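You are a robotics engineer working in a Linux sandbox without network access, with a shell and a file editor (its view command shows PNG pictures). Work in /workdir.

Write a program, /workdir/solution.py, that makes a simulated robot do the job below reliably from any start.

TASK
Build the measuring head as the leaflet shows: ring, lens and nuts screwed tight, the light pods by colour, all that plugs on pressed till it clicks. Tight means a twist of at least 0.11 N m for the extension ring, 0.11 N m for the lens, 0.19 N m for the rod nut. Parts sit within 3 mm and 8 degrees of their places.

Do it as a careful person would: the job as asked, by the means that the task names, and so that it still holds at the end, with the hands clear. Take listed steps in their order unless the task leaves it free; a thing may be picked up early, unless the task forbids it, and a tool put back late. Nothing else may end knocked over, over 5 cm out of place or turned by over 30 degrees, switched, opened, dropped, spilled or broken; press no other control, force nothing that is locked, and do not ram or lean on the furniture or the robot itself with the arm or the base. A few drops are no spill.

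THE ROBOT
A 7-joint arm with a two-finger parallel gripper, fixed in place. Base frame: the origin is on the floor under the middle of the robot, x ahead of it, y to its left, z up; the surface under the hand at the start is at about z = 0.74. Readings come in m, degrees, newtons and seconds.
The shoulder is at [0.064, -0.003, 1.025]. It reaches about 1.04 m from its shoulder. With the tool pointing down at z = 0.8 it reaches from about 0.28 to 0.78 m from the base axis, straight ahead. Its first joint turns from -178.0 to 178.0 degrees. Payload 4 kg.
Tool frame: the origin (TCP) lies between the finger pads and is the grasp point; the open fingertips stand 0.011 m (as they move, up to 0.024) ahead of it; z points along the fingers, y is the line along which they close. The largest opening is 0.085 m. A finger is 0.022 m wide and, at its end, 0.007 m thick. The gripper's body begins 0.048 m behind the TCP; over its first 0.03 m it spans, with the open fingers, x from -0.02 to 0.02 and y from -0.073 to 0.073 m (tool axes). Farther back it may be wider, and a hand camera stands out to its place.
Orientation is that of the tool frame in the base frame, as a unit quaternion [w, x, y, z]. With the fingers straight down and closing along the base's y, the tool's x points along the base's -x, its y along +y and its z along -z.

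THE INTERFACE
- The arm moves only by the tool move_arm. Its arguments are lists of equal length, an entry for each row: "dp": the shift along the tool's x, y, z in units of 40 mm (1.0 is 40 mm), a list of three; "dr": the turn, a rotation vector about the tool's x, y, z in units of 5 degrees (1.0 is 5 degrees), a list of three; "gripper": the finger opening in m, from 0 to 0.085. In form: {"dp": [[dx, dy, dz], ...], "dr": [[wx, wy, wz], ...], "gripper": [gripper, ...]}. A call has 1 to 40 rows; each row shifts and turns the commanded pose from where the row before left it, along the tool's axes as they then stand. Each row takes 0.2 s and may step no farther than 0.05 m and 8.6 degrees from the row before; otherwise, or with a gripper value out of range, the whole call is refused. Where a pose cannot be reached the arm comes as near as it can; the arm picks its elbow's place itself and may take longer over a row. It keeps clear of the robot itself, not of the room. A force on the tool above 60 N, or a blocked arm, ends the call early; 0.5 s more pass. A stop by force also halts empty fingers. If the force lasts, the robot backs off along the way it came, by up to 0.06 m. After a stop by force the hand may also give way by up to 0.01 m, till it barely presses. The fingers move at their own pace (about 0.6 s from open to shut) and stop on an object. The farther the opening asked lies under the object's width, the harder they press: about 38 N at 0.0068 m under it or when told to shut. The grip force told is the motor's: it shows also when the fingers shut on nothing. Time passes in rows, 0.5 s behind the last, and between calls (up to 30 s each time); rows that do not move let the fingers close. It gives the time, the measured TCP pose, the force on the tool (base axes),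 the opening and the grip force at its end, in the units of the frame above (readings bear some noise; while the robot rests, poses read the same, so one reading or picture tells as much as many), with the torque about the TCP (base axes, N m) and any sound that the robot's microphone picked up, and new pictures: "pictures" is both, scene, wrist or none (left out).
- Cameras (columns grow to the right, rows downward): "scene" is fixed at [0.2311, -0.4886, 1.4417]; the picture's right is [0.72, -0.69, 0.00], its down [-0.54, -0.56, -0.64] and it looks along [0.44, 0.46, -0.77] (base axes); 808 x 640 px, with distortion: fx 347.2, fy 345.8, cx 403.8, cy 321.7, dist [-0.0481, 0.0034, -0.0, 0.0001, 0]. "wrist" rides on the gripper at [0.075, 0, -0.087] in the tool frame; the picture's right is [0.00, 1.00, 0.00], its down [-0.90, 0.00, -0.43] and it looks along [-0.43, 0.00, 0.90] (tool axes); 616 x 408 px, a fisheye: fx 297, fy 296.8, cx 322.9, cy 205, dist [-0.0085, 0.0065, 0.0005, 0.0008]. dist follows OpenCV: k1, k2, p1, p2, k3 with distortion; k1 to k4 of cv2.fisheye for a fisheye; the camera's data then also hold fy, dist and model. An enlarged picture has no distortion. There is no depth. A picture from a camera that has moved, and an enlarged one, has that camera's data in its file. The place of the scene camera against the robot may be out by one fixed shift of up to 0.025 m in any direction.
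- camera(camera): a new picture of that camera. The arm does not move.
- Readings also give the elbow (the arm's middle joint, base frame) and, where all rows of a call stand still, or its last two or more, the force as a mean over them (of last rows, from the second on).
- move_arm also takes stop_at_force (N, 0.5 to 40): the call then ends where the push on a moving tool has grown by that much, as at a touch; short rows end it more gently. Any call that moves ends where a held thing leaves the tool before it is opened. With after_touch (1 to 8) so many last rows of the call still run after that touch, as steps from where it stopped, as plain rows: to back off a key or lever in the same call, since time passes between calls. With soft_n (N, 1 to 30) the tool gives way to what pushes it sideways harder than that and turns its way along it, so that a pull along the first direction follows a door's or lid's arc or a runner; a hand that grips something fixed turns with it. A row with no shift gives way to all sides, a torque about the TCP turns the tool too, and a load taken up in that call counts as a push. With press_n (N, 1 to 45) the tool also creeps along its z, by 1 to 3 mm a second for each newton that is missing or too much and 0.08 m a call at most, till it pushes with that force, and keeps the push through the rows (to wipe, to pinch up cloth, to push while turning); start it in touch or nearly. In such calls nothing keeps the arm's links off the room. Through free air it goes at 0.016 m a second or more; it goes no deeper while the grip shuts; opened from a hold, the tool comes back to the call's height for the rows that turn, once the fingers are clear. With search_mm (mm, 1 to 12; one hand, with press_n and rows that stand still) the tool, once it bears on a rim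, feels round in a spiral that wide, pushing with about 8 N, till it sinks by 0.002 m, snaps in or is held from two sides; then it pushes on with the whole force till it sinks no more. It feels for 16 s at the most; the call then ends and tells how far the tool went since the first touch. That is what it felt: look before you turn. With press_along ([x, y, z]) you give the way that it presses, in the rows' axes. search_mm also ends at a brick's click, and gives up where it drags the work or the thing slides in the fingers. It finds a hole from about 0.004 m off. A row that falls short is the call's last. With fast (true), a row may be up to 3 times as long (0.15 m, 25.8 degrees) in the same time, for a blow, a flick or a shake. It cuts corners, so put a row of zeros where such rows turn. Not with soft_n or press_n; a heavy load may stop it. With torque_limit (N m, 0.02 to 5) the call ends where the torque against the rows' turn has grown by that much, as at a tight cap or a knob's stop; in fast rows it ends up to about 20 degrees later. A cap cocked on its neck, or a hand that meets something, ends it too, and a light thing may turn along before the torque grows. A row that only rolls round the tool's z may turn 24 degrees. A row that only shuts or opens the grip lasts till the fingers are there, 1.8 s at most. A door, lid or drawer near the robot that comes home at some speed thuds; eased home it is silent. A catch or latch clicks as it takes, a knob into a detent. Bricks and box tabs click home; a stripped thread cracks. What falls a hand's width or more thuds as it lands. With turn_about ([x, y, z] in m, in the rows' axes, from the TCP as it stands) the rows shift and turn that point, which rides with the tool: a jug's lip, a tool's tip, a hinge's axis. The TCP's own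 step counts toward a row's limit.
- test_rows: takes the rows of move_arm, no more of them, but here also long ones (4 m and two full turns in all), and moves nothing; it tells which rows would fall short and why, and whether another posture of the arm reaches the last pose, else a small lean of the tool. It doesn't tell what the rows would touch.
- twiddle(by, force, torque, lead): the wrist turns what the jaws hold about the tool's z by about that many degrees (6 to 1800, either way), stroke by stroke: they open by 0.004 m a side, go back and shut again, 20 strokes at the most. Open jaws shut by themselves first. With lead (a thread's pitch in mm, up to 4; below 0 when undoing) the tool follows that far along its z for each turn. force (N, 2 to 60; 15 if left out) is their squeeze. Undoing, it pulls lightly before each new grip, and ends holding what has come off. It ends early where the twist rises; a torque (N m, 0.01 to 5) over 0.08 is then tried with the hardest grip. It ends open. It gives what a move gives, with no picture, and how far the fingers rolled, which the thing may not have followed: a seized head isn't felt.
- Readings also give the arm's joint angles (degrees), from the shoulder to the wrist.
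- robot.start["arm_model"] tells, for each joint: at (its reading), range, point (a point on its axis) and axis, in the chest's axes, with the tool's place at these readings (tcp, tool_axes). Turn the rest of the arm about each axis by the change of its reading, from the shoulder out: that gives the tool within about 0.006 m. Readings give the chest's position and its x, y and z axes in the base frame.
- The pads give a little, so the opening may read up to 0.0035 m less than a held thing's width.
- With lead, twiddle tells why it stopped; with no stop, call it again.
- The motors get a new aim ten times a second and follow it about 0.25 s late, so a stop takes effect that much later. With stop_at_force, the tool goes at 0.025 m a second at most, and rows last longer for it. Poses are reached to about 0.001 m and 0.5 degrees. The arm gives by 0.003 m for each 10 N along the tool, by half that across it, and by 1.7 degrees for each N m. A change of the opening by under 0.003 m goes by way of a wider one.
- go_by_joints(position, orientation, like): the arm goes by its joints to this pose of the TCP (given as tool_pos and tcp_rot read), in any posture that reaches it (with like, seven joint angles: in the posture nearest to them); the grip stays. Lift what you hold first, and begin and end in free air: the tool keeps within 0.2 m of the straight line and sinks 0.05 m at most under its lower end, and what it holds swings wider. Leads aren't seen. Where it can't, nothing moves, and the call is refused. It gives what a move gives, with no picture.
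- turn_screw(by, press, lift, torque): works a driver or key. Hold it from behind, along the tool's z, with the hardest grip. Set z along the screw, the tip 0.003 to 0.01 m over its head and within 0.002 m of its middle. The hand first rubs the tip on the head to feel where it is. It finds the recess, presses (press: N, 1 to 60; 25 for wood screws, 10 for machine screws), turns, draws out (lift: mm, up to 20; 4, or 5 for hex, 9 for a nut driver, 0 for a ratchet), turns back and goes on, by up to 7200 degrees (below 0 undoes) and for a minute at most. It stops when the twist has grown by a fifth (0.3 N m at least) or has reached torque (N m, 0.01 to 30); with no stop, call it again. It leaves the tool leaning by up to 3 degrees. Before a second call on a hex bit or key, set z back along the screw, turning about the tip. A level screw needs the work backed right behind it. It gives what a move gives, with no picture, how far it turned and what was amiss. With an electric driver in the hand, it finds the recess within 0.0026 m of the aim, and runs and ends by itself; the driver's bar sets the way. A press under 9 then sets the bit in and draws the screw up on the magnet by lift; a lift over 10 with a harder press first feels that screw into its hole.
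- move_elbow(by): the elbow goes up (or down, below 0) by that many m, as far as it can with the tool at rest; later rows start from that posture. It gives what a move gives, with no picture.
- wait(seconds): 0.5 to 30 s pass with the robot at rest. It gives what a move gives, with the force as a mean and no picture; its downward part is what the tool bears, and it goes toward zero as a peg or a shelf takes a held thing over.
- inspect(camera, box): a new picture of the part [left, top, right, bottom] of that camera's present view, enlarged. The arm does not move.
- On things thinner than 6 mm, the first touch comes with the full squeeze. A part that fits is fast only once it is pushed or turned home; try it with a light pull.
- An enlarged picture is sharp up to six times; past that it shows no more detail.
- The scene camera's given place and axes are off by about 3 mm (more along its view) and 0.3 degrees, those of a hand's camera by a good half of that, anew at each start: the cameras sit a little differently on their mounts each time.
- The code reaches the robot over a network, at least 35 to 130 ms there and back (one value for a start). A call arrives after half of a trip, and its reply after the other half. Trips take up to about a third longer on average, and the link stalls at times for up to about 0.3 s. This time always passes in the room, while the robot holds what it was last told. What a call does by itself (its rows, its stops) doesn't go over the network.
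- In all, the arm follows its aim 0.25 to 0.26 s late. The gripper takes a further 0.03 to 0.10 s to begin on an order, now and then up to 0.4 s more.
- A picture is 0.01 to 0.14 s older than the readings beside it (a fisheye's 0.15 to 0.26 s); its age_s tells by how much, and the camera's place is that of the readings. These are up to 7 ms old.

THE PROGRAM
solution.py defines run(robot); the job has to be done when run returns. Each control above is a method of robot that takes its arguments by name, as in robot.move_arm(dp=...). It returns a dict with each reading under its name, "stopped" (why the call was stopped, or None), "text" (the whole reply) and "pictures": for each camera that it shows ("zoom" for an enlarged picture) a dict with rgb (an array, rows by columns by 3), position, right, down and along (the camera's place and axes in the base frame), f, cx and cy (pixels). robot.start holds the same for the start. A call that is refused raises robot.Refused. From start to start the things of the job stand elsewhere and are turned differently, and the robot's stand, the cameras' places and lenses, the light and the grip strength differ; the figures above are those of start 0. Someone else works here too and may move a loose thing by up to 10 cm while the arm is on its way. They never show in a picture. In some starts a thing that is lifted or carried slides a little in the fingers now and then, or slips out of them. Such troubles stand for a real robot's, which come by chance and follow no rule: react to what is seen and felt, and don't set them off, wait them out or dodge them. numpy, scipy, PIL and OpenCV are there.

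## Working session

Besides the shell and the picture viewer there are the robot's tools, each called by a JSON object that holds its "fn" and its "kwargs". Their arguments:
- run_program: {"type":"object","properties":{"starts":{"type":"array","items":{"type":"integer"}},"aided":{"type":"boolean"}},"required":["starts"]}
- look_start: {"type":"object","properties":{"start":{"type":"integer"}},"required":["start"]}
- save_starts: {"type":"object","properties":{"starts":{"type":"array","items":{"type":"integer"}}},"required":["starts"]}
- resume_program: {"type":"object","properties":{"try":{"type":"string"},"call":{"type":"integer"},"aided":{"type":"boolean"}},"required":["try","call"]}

Start 0 reads:
time: 0.0
tool_pos: [0.3167, 0.3333, 1.0719]
tcp_rot: [0.0, 0.0, 1.0, 0.0]
contact_force: [0.7, 0.0, 0.2]
wrist_torque: [-0.06, 0.03, 0.0]
width: 0.0851
gripper_force: 0.0
joint angles: [52.5, 15.2, 0.3, 83.8, -0.1, 81.0, 127.9]
elbow: [0.1283, 0.0815, 1.431]
chest position: [-0.0, -0.0, 1.0249]
chest axes: [[1.0, 0.0, 0.0], [0.0, 1.0, 0.0], [0.0, 0.0, 1.0]]
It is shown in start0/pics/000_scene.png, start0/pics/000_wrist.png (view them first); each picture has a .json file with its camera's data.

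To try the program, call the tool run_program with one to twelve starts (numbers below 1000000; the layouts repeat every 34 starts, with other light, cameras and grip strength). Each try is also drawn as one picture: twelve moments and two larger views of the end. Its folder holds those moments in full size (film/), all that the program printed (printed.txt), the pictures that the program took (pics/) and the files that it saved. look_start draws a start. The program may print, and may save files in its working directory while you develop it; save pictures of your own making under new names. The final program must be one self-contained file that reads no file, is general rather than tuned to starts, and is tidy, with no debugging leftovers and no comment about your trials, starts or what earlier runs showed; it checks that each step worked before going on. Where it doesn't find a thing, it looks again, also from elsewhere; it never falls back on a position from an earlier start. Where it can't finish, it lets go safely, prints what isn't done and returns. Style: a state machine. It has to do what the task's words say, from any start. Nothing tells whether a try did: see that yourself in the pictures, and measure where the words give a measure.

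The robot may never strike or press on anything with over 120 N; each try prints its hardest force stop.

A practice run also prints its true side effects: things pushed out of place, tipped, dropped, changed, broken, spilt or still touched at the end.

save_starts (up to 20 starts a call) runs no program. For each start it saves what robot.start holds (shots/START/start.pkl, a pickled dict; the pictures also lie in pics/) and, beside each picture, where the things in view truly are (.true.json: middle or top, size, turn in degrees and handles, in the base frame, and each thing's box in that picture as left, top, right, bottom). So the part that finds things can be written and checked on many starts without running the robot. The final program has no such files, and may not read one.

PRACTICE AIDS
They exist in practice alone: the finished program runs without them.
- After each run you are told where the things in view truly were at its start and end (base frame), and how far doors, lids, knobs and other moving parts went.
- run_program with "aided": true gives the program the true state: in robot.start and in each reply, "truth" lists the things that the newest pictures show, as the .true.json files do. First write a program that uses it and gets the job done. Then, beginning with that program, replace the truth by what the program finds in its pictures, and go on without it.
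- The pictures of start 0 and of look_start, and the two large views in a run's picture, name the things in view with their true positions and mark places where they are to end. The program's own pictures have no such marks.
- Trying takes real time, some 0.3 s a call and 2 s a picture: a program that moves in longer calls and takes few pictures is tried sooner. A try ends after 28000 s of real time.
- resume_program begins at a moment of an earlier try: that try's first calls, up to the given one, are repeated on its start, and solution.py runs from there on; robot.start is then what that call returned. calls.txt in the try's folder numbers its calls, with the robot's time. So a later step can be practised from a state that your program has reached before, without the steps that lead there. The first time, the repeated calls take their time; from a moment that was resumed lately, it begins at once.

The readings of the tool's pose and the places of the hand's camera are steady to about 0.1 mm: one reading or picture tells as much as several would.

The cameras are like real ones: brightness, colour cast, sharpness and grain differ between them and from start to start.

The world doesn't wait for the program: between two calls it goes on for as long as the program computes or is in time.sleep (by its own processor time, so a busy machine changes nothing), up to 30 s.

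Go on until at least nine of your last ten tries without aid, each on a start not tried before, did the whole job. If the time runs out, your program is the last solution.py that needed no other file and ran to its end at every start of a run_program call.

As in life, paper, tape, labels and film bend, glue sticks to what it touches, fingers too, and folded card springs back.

```bash
cd /workdir; ls -laR . | head -50; cat start0/pics/*.json; nproc; python3 -c "import cv2, scipy, numpy; print(cv2.__version__, scipy.__version__, numpy.__version__)"
```

```text
.:
total 16
drwxr-xr-x  4 agent agent 4096 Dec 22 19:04 .
drwxr-xr-x 22 root  root  4096 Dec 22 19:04 ..
drwxr-xr-x  2 agent agent 4096 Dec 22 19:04 pics
drwxr-xr-x  3 agent agent 4096 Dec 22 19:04 start0

./pics:
total 8
drwxr-xr-x 2 agent agent 4096 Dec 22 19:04 .
drwxr-xr-x 4 agent agent 4096 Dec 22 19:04 ..

./start0:
total 12
drwxr-xr-x 3 agent agent 4096 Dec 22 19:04 .
drwxr-xr-x 4 agent agent 4096 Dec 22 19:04 ..
drwxr-xr-x 2 agent agent 4096 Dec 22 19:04 pics

./start0/pics:
total 940
drwxr-xr-x 2 agent agent   4096 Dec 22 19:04 .
drwxr-xr-x 3 agent agent   4096 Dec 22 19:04 ..
-rw-r--r-- 1 agent agent    275 Jan  1  1970 000_scene.json
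-rw-r--r-- 1 agent agent 619651 Jan  1  1970 000_scene.png
-rw-r--r-- 1 agent agent    273 Jan  1  1970 000_wrist.json
-rw-r--r-- 1 agent agent 323314 Jan  1  1970 000_wrist.png
{"position": [0.2311, -0.4886, 1.4417], "right": [0.7192, -0.6948, 0.0], "down": [-0.5366, -0.5555, -0.6352], "along": [0.4414, 0.4569, -0.7723], "f": 347.2, "cx": 403.8, "cy": 321.7, "fy": 345.8, "dist": [-0.0481, 0.0034, -0.0, 0.0001, 0], "model": "radial", "age_s": 0.107}{"position": [0.2411, 0.3338, 1.1599], "right": [-0.0004, 1.0, -0.0007], "down": [0.9026, 0.0007, 0.4306], "along": [0.4306, -0.0005, -0.9026], "f": 297.0, "cx": 322.9, "cy": 205.0, "fy": 296.8, "dist": [-0.0085, 0.0065, 0.0005, 0.0008], "model": "fisheye", "age_s": 0.167}2
4.12.0 1.16.1 2.3.5
```

View /workdir/start0/pics/000_scene.png

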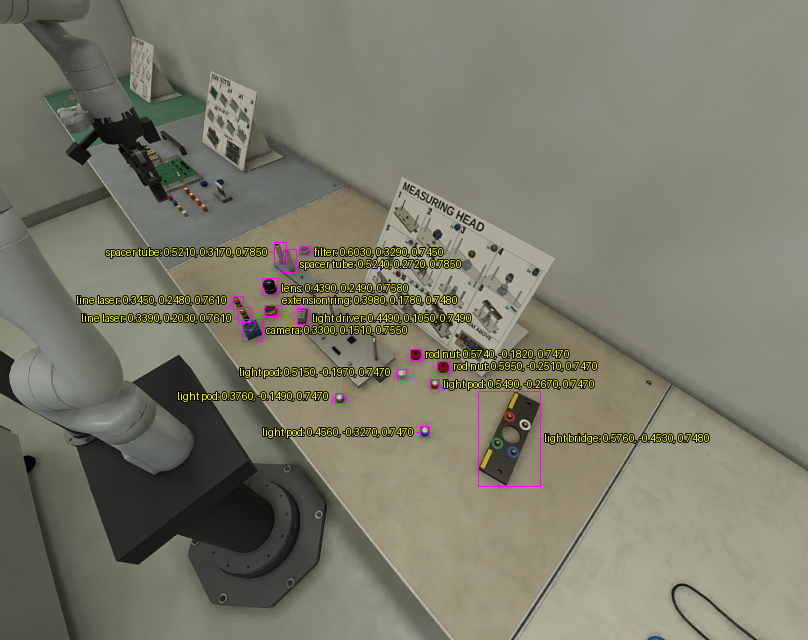

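View /workdir/start0/pics/000_wrist.png

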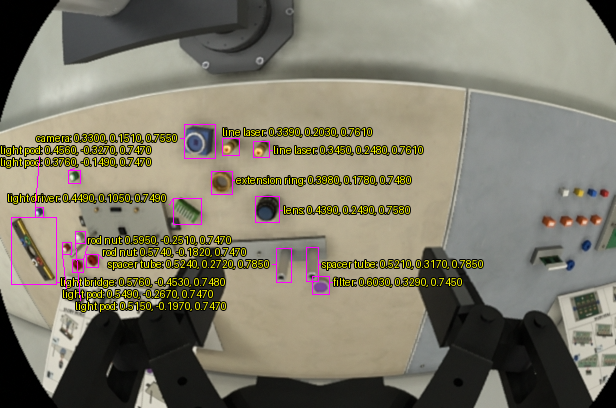

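{"fn": "save_starts", "kwargs": {"starts": [0,1,2,3,4,5,6,7,8,9,10,11,12,13,14,15,16,17,18,19]}}

```text
shots/0: start.pkl, pics/000_scene.true.json, pics/000_wrist.true.json
shots/1: start.pkl, pics/000_scene.true.json, pics/000_wrist.true.json
shots/2: start.pkl, pics/000_scene.true.json, pics/000_wrist.true.json
shots/3: start.pkl, pics/000_scene.true.json, pics/000_wrist.true.json
shots/4: start.pkl, pics/000_scene.true.json, pics/000_wrist.true.json
shots/5: start.pkl, pics/000_scene.true.json, pics/000_wrist.true.json
shots/6: start.pkl, pics/000_scene.true.json, pics/000_wrist.true.json
shots/7: start.pkl, pics/000_scene.true.json, pics/000_wrist.true.json
shots/8: start.pkl, pics/000_scene.true.json, pics/000_wrist.true.json
shots/9: start.pkl, pics/000_scene.true.json, pics/000_wrist.true.json
shots/10: start.pkl, pics/000_scene.true.json, pics/000_wrist.true.json
shots/11: start.pkl, pics/000_scene.true.json, pics/000_wrist.true.json
shots/12: start.pkl, pics/000_scene.true.json, pics/000_wrist.true.json
shots/13: start.pkl, pics/000_scene.true.json, pics/000_wrist.true.json
shots/14: start.pkl, pics/000_scene.true.json, pics/000_wrist.true.json
shots/15: start.pkl, pics/000_scene.true.json, pics/000_wrist.true.json
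shots/16: start.pkl, pics/000_scene.true.json, pics/000_wrist.true.json
shots/17: start.pkl, pics/000_scene.true.json, pics/000_wrist.true.json
shots/18: start.pkl, pics/000_scene.true.json, pics/000_wrist.true.json
shots/19: start.pkl, pics/000_scene.true.json, pics/000_wrist.true.json
```

```bash
cd /workdir; ls -R shots | head -30; cat shots/0/pics/*scene*.true.json; echo; python3 -c "
import pickle
d=pickle.load(open('shots/0/start.pkl','rb'))
for k,v in d.items():
    if k!='pictures': print(k, v)
for k,v in d['pictures'].items():
    print(k,{a:b for a,b in v.items() if a!='rgb'})
"
```

```text
shots:
0
1
10
11
12
13
14
15
16
17
18
19
2
3
4
5
6
7
8
9

shots/0:
pics
start.pkl

shots/0/pics:
000_scene.json
000_scene.png
000_scene.true.json
{"time_s": 0.0, "things": [{"name": "spacer tube", "centre": [0.521, 0.317, 0.785], "size": [0.016, 0.016, 0.07], "yaw": -86.0, "tilt": 0, "foot_top_z": [0.75, 0.82], "box": [274, 242, 286, 265]}, {"name": "spacer tube", "centre": [0.524, 0.272, 0.785], "size": [0.016, 0.016, 0.07], "yaw": -86.0, "tilt": 0, "foot_top_z": [0.75, 0.82], "box": [283, 249, 296, 272]}, {"name": "light bridge", "centre": [0.576, -0.453, 0.748], "size": [0.192, 0.058, 0.017], "yaw": -166.0, "tilt": 0, "foot_top_z": [0.74, 0.757], "box": [478, 391, 540, 486]}, {"name": "camera", "centre": [0.33, 0.151, 0.755], "size": [0.036, 0.036, 0.03], "yaw": -12.0, "tilt": 0, "foot_top_z": [0.74, 0.77], "box": [242, 319, 262, 341]}, {"name": "extension ring", "centre": [0.398, 0.178, 0.748], "size": [0.032, 0.032, 0.016], "yaw": -105.0, "tilt": 0, "foot_top_z": [0.74, 0.756], "box": [264, 305, 278, 316]}, {"name": "lens", "centre": [0.439, 0.249, 0.758], "size": [0.032, 0.032, 0.037], "yaw": 175.0, "tilt": 0, "foot_top_z": [0.74, 0.777], "box": [262, 278, 277, 295]},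 {"name": "filter", "centre": [0.603, 0.329, 0.745], "size": [0.032, 0.032, 0.011], "yaw": 21.0, "tilt": 0, "foot_top_z": [0.74, 0.751], "box": [299, 246, 310, 255]}, {"name": "line laser", "centre": [0.345, 0.248, 0.761], "size": [0.014, 0.014, 0.042], "yaw": 81.0, "tilt": 0, "foot_top_z": [0.74, 0.782], "box": [233, 296, 243, 309]}, {"name": "line laser", "centre": [0.339, 0.203, 0.761], "size": [0.014, 0.014, 0.042], "yaw": -81.0, "tilt": 0, "foot_top_z": [0.74, 0.782], "box": [238, 307, 250, 322]}, {"name": "light driver", "centre": [0.449, 0.105, 0.749], "size": [0.044, 0.02, 0.018], "yaw": -130.0, "tilt": 0, "foot_top_z": [0.74, 0.758], "box": [297, 308, 308, 324]}, {"name": "rod nut", "centre": [0.574, -0.182, 0.747], "size": [0.026, 0.026, 0.015], "yaw": 161.0, "tilt": 0, "foot_top_z": [0.74, 0.755], "box": [410, 349, 421, 360]}, {"name": "rod nut", "centre": [0.595, -0.251, 0.747], "size": [0.026, 0.026, 0.015], "yaw": -102.0, "tilt": 0, "foot_top_z": [0.74, 0.755], "box": [437, 361, 449, 373]}, {"name": "light pod", "centre": [0.549, -0.267, 0.747], "size": [0.018, 0.018, 0.015], "yaw": -11.0, "tilt": 0, "foot_top_z": [0.74, 0.755], "box": [430, 379, 439, 389]}, {"name": "light pod", "centre": [0.376, -0.149, 0.747], "size": [0.018, 0.018, 0.015], "yaw": 65.0, "tilt": 0, "foot_top_z": [0.74, 0.755], "box": [335, 393, 345, 403]}, {"name": "light pod", "centre": [0.456, -0.327, 0.747], "size": [0.018, 0.018, 0.015], "yaw": -91.0, "tilt": 0, "foot_top_z": [0.74, 0.755], "box": [420, 426, 429, 437]}, {"name": "light pod", "centre": [0.515, -0.197, 0.747], "size": [0.018, 0.018, 0.015], "yaw": -108.0, "tilt": 0, "foot_top_z": [0.74, 0.755], "box": [397, 369, 406, 379]}]}
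stopped None
text time: 0.0
tool_pos: [0.3167, 0.3333, 1.0719]
tcp_rot: [0.0, 0.0, 1.0, 0.0]
contact_force: [0.7, 0.0, 0.2]
wrist_torque: [-0.06, 0.03, 0.0]
width: 0.0851
gripper_force: 0.0
joint angles: [52.5, 15.2, 0.3, 83.8, -0.1, 81.0, 127.9]
elbow: [0.1283, 0.0815, 1.431]
chest position: [-0.0, -0.0, 1.0249]
chest axes: [[1.0, 0.0, 0.0], [0.0, 1.0, 0.0], [0.0, 0.0, 1.0]]
time 0.0
tool_pos [0.3167, 0.3333, 1.0719]
tcp_rot [0.0, 0.0, 1.0, 0.0]
contact_force [0.7, 0.0, 0.2]
wrist_torque [-0.06, 0.03, 0.0]
width 0.0851
gripper_force 0.0
joint angles [52.5, 15.2, 0.3, 83.8, -0.1, 81.0, 127.9]
elbow [0.1283, 0.0815, 1.431]
chest position [-0.0, -0.0, 1.0249]
chest axes [[1.0, 0.0, 0.0], [0.0, 1.0, 0.0], [0.0, 0.0, 1.0]]
arm_model {'at': [52.47, 15.17, 0.33, 83.85, -0.09, 80.97, 127.87], 'range': [[-175.0, 175.0], [-126.0, 126.0], [-175.0, 175.0], [2.0, 145.0], [-175.0, 175.0], [-117.0, 117.0], [-175.0, 175.0]], 'point': [[0.06, 0.0, -0.1284], [0.0643, -0.0033, 0.0], [0.1029, 0.0365, 0.203], [0.1314, 0.0841, 0.4061], [0.2527, 0.2505, 0.3734], [0.3168, 0.3332, 0.3568], [0.3166, 0.3334, 0.1893]], 'axis': [[0.0, 0.0, 1.0], [-0.7931, 0.6091, 0.0], [-0.1595, -0.2076, -0.9651], [-0.7896, 0.6136, -0.0015], [-0.6062, -0.7797, 0.1568], [-0.7895, 0.6138, 0.0001], [0.0, -0.0002, 1.0]], 'slides': [False, False, False, False, False, False, False], 'tcp': [0.3166, 0.3334, 0.0473], 'tool_axes': [[-1.0, -0.0001, 0.0], [-0.0001, 1.0, 0.0002], [0.0, 0.0002, -1.0]]}
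scene {'position': array([ 0.2311, -0.4886,  1.4417]), 'right': array([ 0.7192, -0.6948,  0.    ]), 'down': array([-0.5366, -0.5555, -0.6352]), 'along': array([ 0.4414,  0.4569, -0.7723]), 'f': 347.2, 'cx': 403.8, 'cy': 321.7, 'fy': 345.8, 'dist': array([-0.0481,  0.0034, -0.    ,  0.0001,  0.    ]), 'model': 'radial', 'age_s': 0.107}
wrist {'position': array([0.2411, 0.3338, 1.1599]), 'right': array([-4.e-04,  1.e+00, -7.e-04]), 'down': array([9.026e-01, 7.000e-04, 4.306e-01]), 'along': array([ 4.306e-01, -5.000e-04, -9.026e-01]), 'f': 297.0, 'cx': 322.9, 'cy': 205.0, 'fy': 296.8, 'dist': array([-0.0085,  0.0065,  0.0005,  0.0008]), 'model': 'fisheye', 'age_s': 0.167}
```

{"fn": "save_starts", "kwargs": {"starts": [20,21,22,23,24,25,26,27,28,29,30,31,32,33]}}

```text
shots/20: start.pkl, pics/000_scene.true.json, pics/000_wrist.true.json
shots/21: start.pkl, pics/000_scene.true.json, pics/000_wrist.true.json
shots/22: start.pkl, pics/000_scene.true.json, pics/000_wrist.true.json
shots/23: start.pkl, pics/000_scene.true.json, pics/000_wrist.true.json
shots/24: start.pkl, pics/000_scene.true.json, pics/000_wrist.true.json
shots/25: start.pkl, pics/000_scene.true.json, pics/000_wrist.true.json
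shots/26: start.pkl, pics/000_scene.true.json, pics/000_wrist.true.json
shots/27: start.pkl, pics/000_scene.true.json, pics/000_wrist.true.json
shots/28: start.pkl, pics/000_scene.true.json, pics/000_wrist.true.json
shots/29: start.pkl, pics/000_scene.true.json, pics/000_wrist.true.json
shots/30: start.pkl, pics/000_scene.true.json, pics/000_wrist.true.json
shots/31: start.pkl, pics/000_scene.true.json, pics/000_wrist.true.json
shots/32: start.pkl, pics/000_scene.true.json, pics/000_wrist.true.json
shots/33: start.pkl, pics/000_scene.true.json, pics/000_wrist.true.json
```

```bash
cd /workdir; cat > sheet.py <<'E'
import sys, cv2, numpy as np
def sheet(files, cols, out, scale=1.0, crop=None):
    ims=[]
    for f in files:
        im=cv2.imread(f)
        if crop: im=im[crop[1]:crop[3],crop[0]:crop[2]]
        if scale!=1: im=cv2.resize(im,None,fx=scale,fy=scale,interpolation=cv2.INTER_AREA if scale<1 else cv2.INTER_CUBIC)
        im=im.copy()
        cv2.putText(im,f[-34:],(4,14),cv2.FONT_HERSHEY_SIMPLEX,0.45,(0,255,255),1)
        ims.append(im)
    h=max(i.shape[0] for i in ims); w=max(i.shape[1] for i in ims)
    rows=(len(ims)+cols-1)//cols
    S=np.zeros((rows*h,cols*w,3),np.uint8)
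    for k,i in enumerate(ims):
        S[(k//cols)*h:(k//cols)*h+i.shape[0],(k%cols)*w:(k%cols)*w+i.shape[1]]=i
    cv2.imwrite(out,S)
if __name__=='__main__':
    sheet(sys.argv[4:],int(sys.argv[2]),sys.argv[1],float(sys.argv[3]))
E
mkdir -p v; python3 sheet.py v/a.png 3 0.75 shots/{1,2,3,4,5,6,7,8,9}/pics/000_scene.png
python3 - <<'E'
import pickle,json
for s in range(20):
    d=pickle.load(open(f'shots/{s}/start.pkl','rb'))
    print(s,d['tool_pos'],d['tcp_rot'],d['joint angles'],d['chest position'],d['pictures']['scene']['position'],d['pictures']['scene']['along'],d['pictures']['scene']['rgb'].shape,d['pictures']['scene']['f'],d['pictures']['wrist']['rgb'].shape,d['pictures']['wrist']['f'])
E
```

```text
0 [0.3167, 0.3333, 1.0719] [0.0, 0.0, 1.0, 0.0] [52.5, 15.2, 0.3, 83.8, -0.1, 81.0, 127.9] [-0.0, -0.0, 1.0249] [ 0.2311 -0.4886  1.4417] [ 0.4414  0.4569 -0.7723] (640, 808, 3) 347.2 (408, 616, 3) 297.0
1 [0.1893, 0.419, 1.0231] [0.0, 0.0, 1.0, 0.0] [72.4, 19.0, -0.4, 87.6, 0.1, 73.4, 107.2] [0.0001, 0.0001, 1.0249] [0.2252 0.6433 1.4374] [ 0.2051 -0.2669 -0.9416] (640, 808, 3) 415.6 (408, 616, 3) 297.0
2 [0.4003, -0.2264, 1.1004] [0.0, 0.0, 1.0, 0.0] [-14.4, 13.3, 25.5, 82.2, -5.7, 85.8, -140.2] [0.0, 0.0002, 1.0248] [ 0.0676 -0.4923  1.285 ] [ 0.7051  0.3095 -0.638 ] (640, 808, 3) 407.8 (408, 616, 3) 297.0
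3 [0.5265, -0.09, 1.0214] [0.0, 0.0, 1.0, 0.0] [16.8, 27.6, 44.5, 81.7, -19.3, 78.5, -151.8] [-0.0001, -0.0, 1.0248] [0.0566 0.4828 1.4441] [ 0.2648 -0.6866 -0.6771] (640, 808, 3) 429.3 (408, 616, 3) 297.0
4 [0.5089, 0.0048, 1.0298] [0.0, 0.001, 1.0, 0.0] [-38.4, 35.1, -68.0, 83.2, 32.4, 83.3, 150.4] [-0.0, -0.0001, 1.0246] [ 0.0686 -0.4947  1.4452] [ 0.7428  0.2141 -0.6344] (640, 808, 3) 420.8 (408, 616, 3) 297.0
5 [0.2525, 0.3844, 1.0659] [0.0, 0.0, 1.0, 0.0] [60.9, 16.7, -3.2, 83.0, 0.9, 80.3, 115.9] [0.0, 0.0, 1.0247] [ 0.4079 -0.4781  1.4519] [ 0.316   0.8752 -0.3664] (640, 808, 3) 360.4 (408, 616, 3) 297.0
6 [0.1674, 0.4311, 1.088] [0.0, 0.0, 1.0, 0.0] [76.2, 18.2, 0.5, 76.8, -0.2, 85.1, 104.3] [-0.0001, 0.0001, 1.0248] [ 0.2223 -0.627   1.4516] [ 0.089   0.9232 -0.374 ] (640, 808, 3) 364.3 (408, 616, 3) 297.0
7 [0.2294, 0.298, 1.1144] [0.0, 0.0, 1.0, 0.0] [59.1, 4.0, -1.1, 89.7, 0.1, 86.2, 119.8] [0.0, 0.0001, 1.0248] [0.3962 0.4952 1.2768] [-0.1538 -0.1904 -0.9696] (640, 808, 3) 314.8 (408, 616, 3) 297.0
8 [0.3207, 0.3296, 1.0786] [0.0, 0.0, 1.0, 0.0] [52.1, 15.0, 0.8, 82.9, -0.2, 82.1, 128.7] [0.0, -0.0001, 1.0247] [ 0.409  -0.6278  1.2938] [ 0.3623  0.8862 -0.2886] (640, 808, 3) 399.1 (408, 616, 3) 297.0
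9 [0.4259, 0.1728, 1.0787] [0.0, 0.0, 1.0, 0.0] [1.4, 15.5, -31.7, 84.8, 8.2, 82.0, 146.7] [0.0, 0.0001, 1.0248] [0.0638 0.6352 1.2864] [ 0.5534 -0.5943 -0.5835] (640, 808, 3) 423.2 (408, 616, 3) 297.0
10 [0.2867, 0.3238, 1.0366] [0.0, 0.0, 1.0, 0.0] [54.8, 12.9, 0.0, 93.6, 0.0, 73.5, 125.2] [-0.0001, -0.0001, 1.0249] [0.3979 0.6358 1.2805] [-0.0835 -0.5662 -0.82  ] (640, 808, 3) 399.4 (408, 616, 3) 297.0
11 [0.3664, 0.278, 1.0396] [0.0, 0.0, 1.0, 0.0] [36.4, 15.5, -7.5, 89.7, 2.1, 74.9, 135.9] [0.0002, 0.0, 1.0248] [0.2297 0.6396 1.2804] [ 0.3898 -0.4158 -0.8217] (640, 808, 3) 347.8 (408, 616, 3) 297.0
12 [0.4175, 0.3401, 1.0768] [0.0, 0.0, 1.0, 0.0] [43.9, 25.3, 0.9, 68.2, -0.4, 86.6, 136.9] [-0.0002, 0.0, 1.0248] [ 0.4043 -0.6292  1.2878] [ 0.1711  0.8336 -0.5251] (640, 808, 3) 411.1 (408, 616, 3) 297.0
13 [0.17, 0.3356, 1.1048] [0.0, 0.0, 1.0, 0.0] [71.6, 5.5, -0.1, 89.9, 0.0, 84.6, 108.4] [0.0001, 0.0, 1.0247] [0.0655 0.6421 1.283 ] [ 0.6184 -0.3154 -0.7197] (640, 808, 3) 384.6 (408, 616, 3) 297.0
14 [0.3753, -0.0302, 1.1278] [0.0, 0.0, 1.0, 0.0] [104.7, -32.8, 67.6, 92.7, 30.5, 99.5, 144.8] [0.0001, 0.0001, 1.0246] [0.2322 0.6401 1.4415] [ 0.4883 -0.3929 -0.7792] (640, 808, 3) 318.1 (408, 616, 3) 297.0
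15 [0.4576, 0.047, 1.1128] [0.0, 0.0, 1.0, 0.0] [-41.3, 33.2, -86.4, 79.3, 33.4, 96.9, 140.2] [-0.0, 0.0002, 1.0249] [0.2227 0.6353 1.4409] [ 0.1061 -0.5855 -0.8037] (640, 808, 3) 364.7 (408, 616, 3) 297.0
16 [0.393, 0.2388, 1.1289] [0.0, 0.0, 1.0, 0.0] [25.1, 13.8, -14.1, 75.8, 3.3, 90.8, 141.3] [0.0, -0.0001, 1.0249] [0.4015 0.6374 1.4395] [ 0.0599 -0.5053 -0.8608] (640, 808, 3) 406.0 (408, 616, 3) 297.0
17 [0.4319, 0.1036, 1.1302] [0.0, 0.0, 1.0, 0.0] [-30.1, 20.1, -66.6, 78.7, 18.5, 92.9, 145.8] [0.0, -0.0001, 1.0247] [0.2307 0.6314 1.2882] [ 0.429  -0.7443 -0.5119] (640, 808, 3) 432.4 (408, 616, 3) 297.0
18 [0.4698, -0.2731, 1.0474] [0.0, 0.0, 1.0, 0.0] [-14.2, 27.2, 32.7, 74.0, -14.4, 82.8, -134.2] [-0.0, -0.0, 1.0248] [ 0.2308 -0.6354  1.2839] [ 0.4346  0.5866 -0.6834] (640, 808, 3) 451.6 (408, 616, 3) 297.0
19 [0.147, 0.3462, 1.0926] [0.0, 0.0, 1.0, 0.0] [75.6, 6.2, 0.0, 91.3, 0.0, 82.5, 104.4] [-0.0001, -0.0001, 1.0249] [0.3968 0.6395 1.4385] [-0.1312 -0.4188 -0.8986] (640, 808, 3) 367.2 (408, 616, 3) 297.0
```

View /workdir/v/a.png

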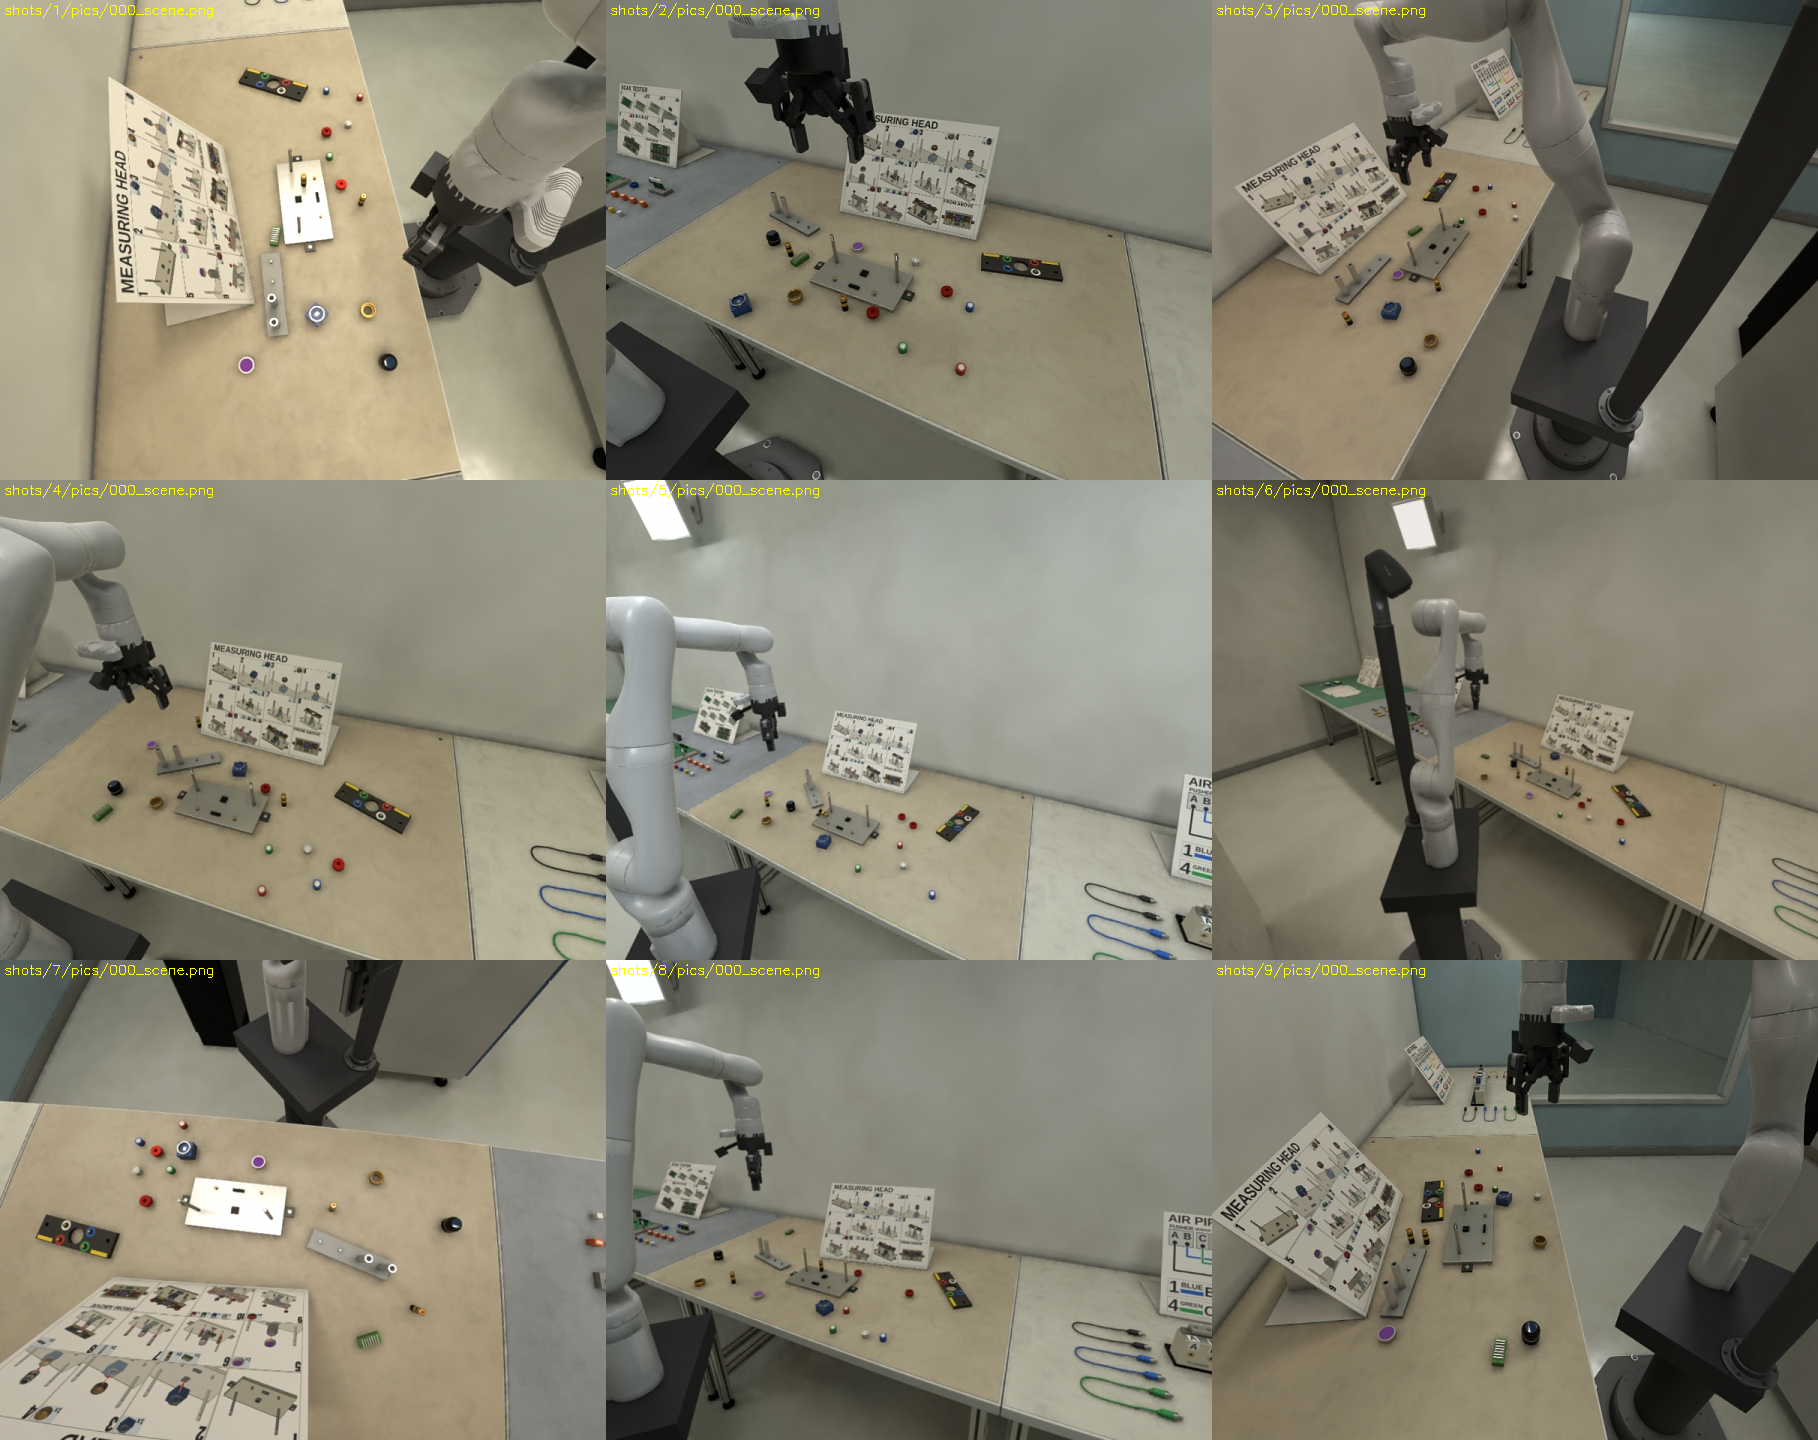

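```bash
cd /workdir; python3 - <<'E'
import pickle,json
import numpy as np
for s in range(34):
    d=pickle.load(open(f'shots/{s}/start.pkl','rb'))
    th={}
    for c in ('scene','wrist'):
        for t in json.load(open(f'shots/{s}/pics/000_{c}.true.json'))['things']:
            th[(t['name'],tuple(t['centre']))]=t
    names=set(k[0] for k in th)
    print(s,len(th),d['tool_pos'],' '.join(f"{t['name'].split()[-1][:3]}({t['centre'][0]:.2f},{t['centre'][1]:.2f})" for t in th.values()))
    if s==2:
        for t in th.values(): print(t)
E
```

```text
0 16 [0.3167, 0.3333, 1.0719] tub(0.52,0.32) tub(0.52,0.27) bri(0.58,-0.45) cam(0.33,0.15) rin(0.40,0.18) len(0.44,0.25) fil(0.60,0.33) las(0.34,0.25) las(0.34,0.20) dri(0.45,0.10) nut(0.57,-0.18) nut(0.59,-0.25) pod(0.55,-0.27) pod(0.38,-0.15) pod(0.46,-0.33) pod(0.52,-0.20)
1 16 [0.1893, 0.419, 1.0231] tub(0.31,0.64) tub(0.34,0.61) bri(0.74,0.13) cam(0.25,0.57) rin(0.17,0.50) len(0.09,0.56) fil(0.30,0.74) las(0.33,0.29) las(0.47,0.34) dri(0.44,0.49) nut(0.40,0.28) nut(0.52,0.18) pod(0.52,0.02) pod(0.47,0.23) pod(0.60,0.06) pod(0.49,0.12)
2 16 [0.4003, -0.2264, 1.1004] tub(0.62,0.17) tub(0.61,0.13) bri(0.67,-0.54) cam(0.30,0.00) rin(0.37,-0.09) len(0.50,0.09) fil(0.57,-0.13) las(0.48,0.02) las(0.39,-0.21) dri(0.47,-0.02) nut(0.40,-0.27) nut(0.52,-0.39) pod(0.35,-0.47) pod(0.35,-0.36) pod(0.50,-0.45) pod(0.58,-0.29)
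{'name': 'spacer tube', 'centre': [0.616, 0.175, 0.785], 'size': [0.016, 0.016, 0.07], 'yaw': -102.0, 'tilt': 0, 'foot_top_z': [0.75, 0.82], 'box': [514, 236, 540, 265]}
{'name': 'spacer tube', 'centre': [0.606, 0.13, 0.785], 'size': [0.016, 0.016, 0.07], 'yaw': -102.0, 'tilt': 0, 'foot_top_z': [0.75, 0.82], 'box': [499, 233, 525, 262]}
{'name': 'light bridge', 'centre': [0.671, -0.535, 0.748], 'size': [0.192, 0.058, 0.017], 'yaw': 102.0, 'tilt': 0, 'foot_top_z': [0.74, 0.757], 'box': [133, 241, 210, 286]}
{'name': 'camera', 'centre': [0.301, 0.0, 0.755], 'size': [0.036, 0.036, 0.03], 'yaw': 54.0, 'tilt': 0, 'foot_top_z': [0.74, 0.77], 'box': [452, 48, 492, 87]}
{'name': 'extension ring', 'centre': [0.371, -0.09, 0.748], 'size': [0.032, 0.032, 0.016], 'yaw': 135.0, 'tilt': 0, 'foot_top_z': [0.74, 0.756], 'box': [403, 94, 428, 119]}
{'name': 'lens', 'centre': [0.503, 0.091, 0.758], 'size': [0.032, 0.032, 0.037], 'yaw': -9.0, 'tilt': 0, 'foot_top_z': [0.74, 0.777], 'box': [490, 179, 513, 202]}
{'name': 'filter', 'centre': [0.575, -0.129, 0.745], 'size': [0.032, 0.032, 0.011], 'yaw': 162.0, 'tilt': 0, 'foot_top_z': [0.74, 0.751], 'box': [370, 215, 389, 234]}
{'name': 'line laser', 'centre': [0.482, 0.017, 0.761], 'size': [0.014, 0.014, 0.042], 'yaw': 178.0, 'tilt': 0, 'foot_top_z': [0.74, 0.782], 'box': [462, 171, 480, 187]}
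{'name': 'line laser', 'centre': [0.392, -0.206, 0.761], 'size': [0.014, 0.014, 0.042], 'yaw': -52.0, 'tilt': 0, 'foot_top_z': [0.74, 0.782], 'box': [333, 112, 344, 125]}
{'name': 'light driver', 'centre': [0.475, -0.019, 0.749], 'size': [0.044, 0.02, 0.018], 'yaw': 168.0, 'tilt': 0, 'foot_top_z': [0.74, 0.758], 'box': [438, 156, 459, 187]}
{'name': 'rod nut', 'centre': [0.401, -0.269, 0.747], 'size': [0.026, 0.026, 0.015], 'yaw': -115.0, 'tilt': 0, 'foot_top_z': [0.74, 0.755], 'box': [285, 114, 304, 133]}
{'name': 'rod nut', 'centre': [0.519, -0.393, 0.747], 'size': [0.026, 0.026, 0.015], 'yaw': -28.0, 'tilt': 0, 'foot_top_z': [0.74, 0.755], 'box': [216, 188, 233, 205]}
{'name': 'light pod', 'centre': [0.355, -0.473, 0.747], 'size': [0.018, 0.018, 0.015], 'yaw': 109.0, 'tilt': 0, 'foot_top_z': [0.74, 0.755], 'box': [162, 97, 176, 110]}
{'name': 'light pod', 'centre': [0.352, -0.36, 0.747], 'size': [0.018, 0.018, 0.015], 'yaw': -112.0, 'tilt': 0, 'foot_top_z': [0.74, 0.755], 'box': [226, 88, 241, 101]}
{'name': 'light pod', 'centre': [0.498, -0.451, 0.747], 'size': [0.018, 0.018, 0.015], 'yaw': 11.0, 'tilt': 0, 'foot_top_z': [0.74, 0.755], 'box': [185, 179, 199, 192]}
{'name': 'light pod', 'centre': [0.582, -0.291, 0.747], 'size': [0.018, 0.018, 0.015], 'yaw': 28.0, 'tilt': 0, 'foot_top_z': [0.74, 0.755], 'box': [281, 222, 293, 235]}
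3 16 [0.5265, -0.09, 1.0214] tub(0.66,0.14) tub(0.66,0.10) bri(0.70,-0.41) cam(0.51,0.14) rin(0.38,0.18) len(0.39,0.25) fil(0.57,0.03) las(0.59,0.20) las(0.45,0.03) dri(0.64,-0.15) nut(0.48,-0.32) nut(0.56,-0.44) pod(0.39,-0.39) pod(0.52,-0.25) pod(0.52,-0.47) pod(0.36,-0.33)
4 16 [0.5089, 0.0048, 1.0298] tub(0.55,0.08) tub(0.57,0.04) bri(0.58,-0.52) cam(0.60,-0.14) rin(0.43,0.02) len(0.44,0.15) fil(0.62,0.17) las(0.75,0.08) las(0.53,-0.30) dri(0.37,0.14) nut(0.56,-0.24) nut(0.40,-0.47) pod(0.31,-0.33) pod(0.40,-0.31) pod(0.35,-0.43) pod(0.42,-0.39)
5 16 [0.2525, 0.3844, 1.0659] tub(0.32,0.59) tub(0.33,0.55) bri(0.82,0.18) cam(0.36,0.24) rin(0.17,0.41) len(0.25,0.45) fil(0.16,0.58) las(0.16,0.51) las(0.37,0.37) dri(0.06,0.49) nut(0.66,0.21) nut(0.64,0.27) pod(0.59,0.15) pod(0.45,0.10) pod(0.62,-0.04) pod(0.58,0.07)
6 16 [0.1674, 0.4311, 1.088] tub(0.34,0.60) tub(0.37,0.56) bri(0.76,0.19) cam(0.54,0.56) rin(0.18,0.41) len(0.32,0.50) fil(0.36,0.26) las(0.33,0.40) las(0.56,0.41) dri(0.19,0.60) nut(0.56,0.18) nut(0.66,0.08) pod(0.60,0.21) pod(0.46,0.14) pod(0.63,-0.01) pod(0.56,0.11)
7 16 [0.2294, 0.298, 1.1144] tub(0.28,0.60) tub(0.30,0.56) bri(0.77,0.13) cam(0.46,0.12) rin(0.15,0.45) len(0.10,0.64) fil(0.34,0.25) las(0.28,0.71) las(0.28,0.44) dri(0.40,0.70) nut(0.60,0.16) nut(0.52,0.07) pod(0.43,0.05) pod(0.52,0.13) pod(0.54,0.02) pod(0.58,0.08)
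8 16 [0.3207, 0.3296, 1.0786] tub(0.28,0.54) tub(0.30,0.50) bri(0.85,0.07) cam(0.47,0.11) rin(0.10,0.40) len(0.12,0.57) fil(0.28,0.26) las(0.20,0.37) las(0.48,0.32) dri(0.39,0.75) nut(0.60,0.27) nut(0.72,0.09) pod(0.52,0.08) pod(0.47,0.02) pod(0.58,-0.06) pod(0.55,-0.03)
9 16 [0.4259, 0.1728, 1.0787] tub(0.49,0.52) tub(0.52,0.48) bri(0.73,0.25) cam(0.58,0.12) rin(0.40,0.18) len(0.25,0.38) fil(0.44,0.56) las(0.63,0.39) las(0.60,0.37) dri(0.27,0.44) nut(0.68,0.12) nut(0.77,0.09) pod(0.72,-0.00) pod(0.64,0.09) pod(0.87,-0.04) pod(0.52,0.04)
10 16 [0.2867, 0.3238, 1.0366] tub(0.27,0.52) tub(0.30,0.50) bri(0.73,0.23) cam(0.50,0.53) rin(0.23,0.44) len(0.09,0.40) fil(0.42,0.19) las(0.36,0.58) las(0.44,0.36) dri(0.24,0.37) nut(0.57,0.31) nut(0.61,0.15) pod(0.72,0.01) pod(0.57,0.12) pod(0.67,-0.10) pod(0.48,0.15)
11 16 [0.3664, 0.278, 1.0396] tub(0.46,0.59) tub(0.49,0.56) bri(0.94,0.08) cam(0.37,0.29) rin(0.23,0.36) len(0.27,0.59) fil(0.48,0.11) las(0.29,0.55) las(0.72,0.29) dri(0.45,0.21) nut(0.64,0.35) nut(0.81,0.21) pod(0.67,0.04) pod(0.68,0.21) pod(0.79,0.02) pod(0.57,0.07)
12 16 [0.4175, 0.3401, 1.0768] tub(0.37,0.63) tub(0.40,0.60) bri(0.81,0.15) cam(0.63,0.37) rin(0.29,0.37) len(0.19,0.49) fil(0.37,0.41) las(0.44,0.40) las(0.66,0.30) dri(0.47,0.46) nut(0.60,0.07) nut(0.69,-0.03) pod(0.71,-0.08) pod(0.48,0.14) pod(0.81,-0.09) pod(0.54,0.03)
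13 16 [0.17, 0.3356, 1.1048] tub(0.30,0.73) tub(0.32,0.70) bri(0.67,0.40) cam(0.53,0.53) rin(0.20,0.45) len(0.24,0.58) fil(0.36,0.38) las(0.34,0.51) las(0.34,0.57) dri(0.42,0.52) nut(0.65,0.27) nut(0.61,0.20) pod(0.62,0.13) pod(0.41,0.21) pod(0.69,0.22) pod(0.54,0.29)
14 16 [0.3753, -0.0302, 1.1278] tub(0.41,0.54) tub(0.44,0.51) bri(0.88,0.27) cam(0.36,0.32) rin(0.35,0.51) len(0.24,0.49) fil(0.58,0.41) las(0.65,0.33) las(0.30,0.53) dri(0.17,0.60) nut(0.59,0.17) nut(0.68,0.29) pod(0.65,0.12) pod(0.55,0.12) pod(0.74,0.08) pod(0.54,0.07)
15 16 [0.4576, 0.047, 1.1128] tub(0.47,0.68) tub(0.50,0.65) bri(0.74,0.35) cam(0.45,0.52) rin(0.23,0.51) len(0.13,0.55) fil(0.37,0.29) las(0.34,0.64) las(0.40,0.36) dri(0.42,0.32) nut(0.63,0.26) nut(0.70,0.12) pod(0.56,0.16) pod(0.41,0.23) pod(0.61,0.07) pod(0.55,0.09)
16 16 [0.393, 0.2388, 1.1289] tub(0.41,0.55) tub(0.43,0.51) bri(0.81,0.23) cam(0.23,0.38) rin(0.42,0.36) len(0.38,0.44) fil(0.56,0.39) las(0.50,0.67) las(0.65,0.34) dri(0.48,0.24) nut(0.75,0.16) nut(0.79,0.12) pod(0.67,-0.01) pod(0.56,-0.01) pod(0.73,-0.01) pod(0.60,0.07)
17 15 [0.4319, 0.1036, 1.1302] tub(0.74,0.36) tub(0.74,0.31) bri(0.89,-0.29) cam(0.54,0.03) rin(0.55,0.15) len(0.53,0.41) fil(0.49,0.31) las(0.50,-0.04) las(0.68,0.16) dri(0.58,0.26) nut(0.75,-0.09) nut(0.73,-0.18) pod(0.71,-0.30) pod(0.54,-0.40) pod(0.64,-0.34)
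18 16 [0.4698, -0.2731, 1.0474] tub(0.55,0.15) tub(0.56,0.10) bri(0.61,-0.54) cam(0.66,0.06) rin(0.38,-0.09) len(0.41,0.02) fil(0.37,0.22) las(0.48,-0.22) las(0.33,-0.13) dri(0.59,-0.09) nut(0.56,-0.30) nut(0.54,-0.43) pod(0.45,-0.42) pod(0.35,-0.17) pod(0.38,-0.53) pod(0.29,-0.36)
19 16 [0.147, 0.3462, 1.0926] tub(0.31,0.58) tub(0.33,0.53) bri(0.84,-0.01) cam(0.30,0.33) rin(0.23,0.31) len(0.14,0.46) fil(0.45,0.37) las(0.43,0.42) las(0.38,0.31) dri(0.36,0.62) nut(0.65,0.23) nut(0.68,0.01) pod(0.66,-0.03) pod(0.42,0.09) pod(0.63,-0.10) pod(0.56,0.05)
20 16 [0.4202, 0.187, 1.0249] tub(0.27,0.56) tub(0.30,0.53) bri(0.84,0.14) cam(0.58,0.64) rin(0.21,0.40) len(0.22,0.49) fil(0.38,0.27) las(0.60,0.36) las(0.60,0.25) dri(0.52,0.40) nut(0.68,0.24) nut(0.76,0.06) pod(0.70,-0.01) pod(0.49,0.20) pod(0.68,-0.05) pod(0.55,0.03)
21 16 [0.46, 0.0025, 1.0748] tub(0.40,0.59) tub(0.44,0.55) bri(0.84,0.30) cam(0.21,0.50) rin(0.40,0.39) len(0.25,0.39) fil(0.58,0.47) las(0.54,0.58) las(0.69,0.22) dri(0.35,0.48) nut(0.56,0.15) nut(0.80,0.17) pod(0.63,0.12) pod(0.73,0.24) pod(0.65,-0.04) pod(0.67,0.01)
22 16 [0.1448, 0.4364, 1.0534] tub(0.40,0.62) tub(0.45,0.60) bri(0.89,0.19) cam(0.43,0.44) rin(0.29,0.52) len(0.29,0.63) fil(0.25,0.41) las(0.32,0.36) las(0.77,0.37) dri(0.40,0.37) nut(0.68,0.34) nut(0.64,0.16) pod(0.62,0.04) pod(0.67,0.20) pod(0.73,0.05) pod(0.68,0.07)
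23 16 [0.5002, -0.1198, 1.0264] tub(0.38,0.47) tub(0.42,0.44) bri(0.79,0.20) cam(0.39,0.20) rin(0.31,0.36) len(0.13,0.38) fil(0.54,0.43) las(0.50,0.27) las(0.30,0.21) dri(0.62,0.35) nut(0.64,0.24) nut(0.64,-0.04) pod(0.65,0.05) pod(0.49,0.12) pod(0.77,-0.02) pod(0.57,0.01)
24 16 [0.2078, 0.4103, 1.0477] tub(0.29,0.63) tub(0.33,0.60) bri(0.78,0.10) cam(0.56,0.36) rin(0.26,0.45) len(0.30,0.38) fil(0.46,0.41) las(0.51,0.37) las(0.36,0.35) dri(0.39,0.44) nut(0.54,0.20) nut(0.65,0.11) pod(0.64,0.04) pod(0.45,0.19) pod(0.55,-0.06) pod(0.54,0.13)
25 16 [0.4601, -0.0072, 1.1158] tub(0.29,0.61) tub(0.34,0.60) bri(0.82,0.29) cam(0.42,0.24) rin(0.32,0.44) len(0.21,0.63) fil(0.24,0.67) las(0.29,0.74) las(0.37,0.36) dri(0.21,0.43) nut(0.70,0.28) nut(0.77,0.20) pod(0.56,0.10) pod(0.60,0.26) pod(0.74,0.11) pod(0.59,0.12)
26 16 [0.4408, 0.1372, 1.0221] tub(0.33,0.63) tub(0.36,0.59) bri(0.83,0.13) cam(0.25,0.55) rin(0.30,0.42) len(0.05,0.56) fil(0.46,0.61) las(0.57,0.42) las(0.50,0.33) dri(0.44,0.28) nut(0.67,0.26) nut(0.62,0.19) pod(0.63,0.07) pod(0.59,0.27) pod(0.67,0.10) pod(0.52,0.13)
27 16 [0.451, 0.0902, 1.1273] tub(0.41,0.50) tub(0.42,0.46) bri(0.70,0.18) cam(0.12,0.44) rin(0.32,0.32) len(0.19,0.30) fil(0.33,0.58) las(0.62,0.27) las(0.65,0.34) dri(0.29,0.48) nut(0.57,0.12) nut(0.68,0.06) pod(0.70,-0.10) pod(0.46,0.15) pod(0.59,-0.04) pod(0.57,0.01)
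28 16 [0.3936, -0.2375, 1.1141] tub(0.49,0.34) tub(0.49,0.30) bri(0.63,-0.23) cam(0.56,-0.03) rin(0.37,0.15) len(0.36,0.23) fil(0.51,0.14) las(0.65,0.42) las(0.57,0.30) dri(0.60,0.09) nut(0.45,-0.18) nut(0.52,-0.33) pod(0.40,-0.29) pod(0.30,-0.23) pod(0.43,-0.38) pod(0.36,-0.21)
29 16 [0.0653, 0.3707, 1.094] tub(0.30,0.66) tub(0.32,0.61) bri(0.76,0.12) cam(0.42,0.48) rin(0.21,0.40) len(0.09,0.59) fil(0.59,0.39) las(0.20,0.54) las(0.55,0.44) dri(0.36,0.24) nut(0.53,0.19) nut(0.63,0.09) pod(0.44,0.06) pod(0.47,0.11) pod(0.60,-0.09) pod(0.58,0.07)
30 16 [0.1157, 0.4213, 1.1157] tub(0.27,0.70) tub(0.29,0.67) bri(0.72,0.18) cam(0.52,0.52) rin(0.23,0.49) len(0.14,0.66) fil(0.30,0.53) las(0.27,0.47) las(0.13,0.51) dri(0.21,0.39) nut(0.59,0.45) nut(0.57,0.25) pod(0.55,0.03) pod(0.53,0.39) pod(0.54,0.09) pod(0.45,0.22)
31 16 [0.4501, 0.0935, 1.0897] tub(0.54,0.20) tub(0.53,0.15) bri(0.75,-0.49) cam(0.39,-0.25) rin(0.35,0.13) len(0.34,0.25) fil(0.33,-0.12) las(0.47,-0.13) las(0.49,-0.02) dri(0.42,0.01) nut(0.42,-0.37) nut(0.52,-0.54) pod(0.36,-0.45) pod(0.41,-0.42) pod(0.44,-0.50) pod(0.34,-0.38)
32 16 [0.4604, 0.1187, 1.1224] tub(0.45,0.46) tub(0.48,0.42) bri(0.54,0.07) cam(0.60,0.31) rin(0.26,0.37) len(0.17,0.35) fil(0.70,0.28) las(0.39,0.20) las(0.42,0.28) dri(0.54,0.51) nut(0.67,0.22) nut(0.74,0.13) pod(0.73,-0.06) pod(0.70,0.00) pod(0.65,-0.17) pod(0.62,-0.04)
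33 16 [0.4746, 0.2646, 1.0326] tub(0.39,0.57) tub(0.43,0.54) bri(0.84,-0.01) cam(0.35,0.34) rin(0.15,0.40) len(0.13,0.47) fil(0.27,0.38) las(0.55,0.23) las(0.60,0.31) dri(0.39,0.20) nut(0.68,0.19) nut(0.68,0.07) pod(0.60,0.04) pod(0.52,0.07) pod(0.64,-0.11) pod(0.42,0.04)
```

{"fn": "look_start", "kwargs": {"start": 2}}

```text
time: 0.0
tool_pos: [0.4003, -0.2264, 1.1004]
tcp_rot: [0.0, 0.0, 1.0, 0.0]
contact_force: [0.2, -0.7, -0.1]
wrist_torque: [0.05, 0.01, 0.03]
width: 0.0855
gripper_force: 0.1
joint angles: [-14.4, 13.3, 25.5, 82.2, -5.7, 85.8, -140.2]
elbow: [0.1576, -0.0318, 1.4354]
chest position: [0.0, 0.0002, 1.0248]
chest axes: [[1.0, -0.0004, 0.0], [0.0004, 1.0, 0.0], [0.0, 0.0, 1.0]]
pictures: runs/003_start2/pics/000_scene.png, runs/003_start2/pics/000_wrist.png
```

```bash
cd /workdir; cat > solution.py <<'E'
import numpy as np, cv2
def run(robot):
    print(robot.start.keys())
    for t in robot.start.get('truth',[]): print(t)
    for box in ([300,130,540,330],[310,150,420,240],[420,160,530,250],[305,215,415,305],[410,230,520,320],[260,300,420,430],[480,320,630,400],[200,240,340,370]):
        r=robot.inspect(camera='scene',box=box)
        z=r['pictures']['zoom']
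        print(r['text'], {k:(v if k!='rgb' else v.shape) for k,v in z.items()})
E
```

```text
(no output)
```

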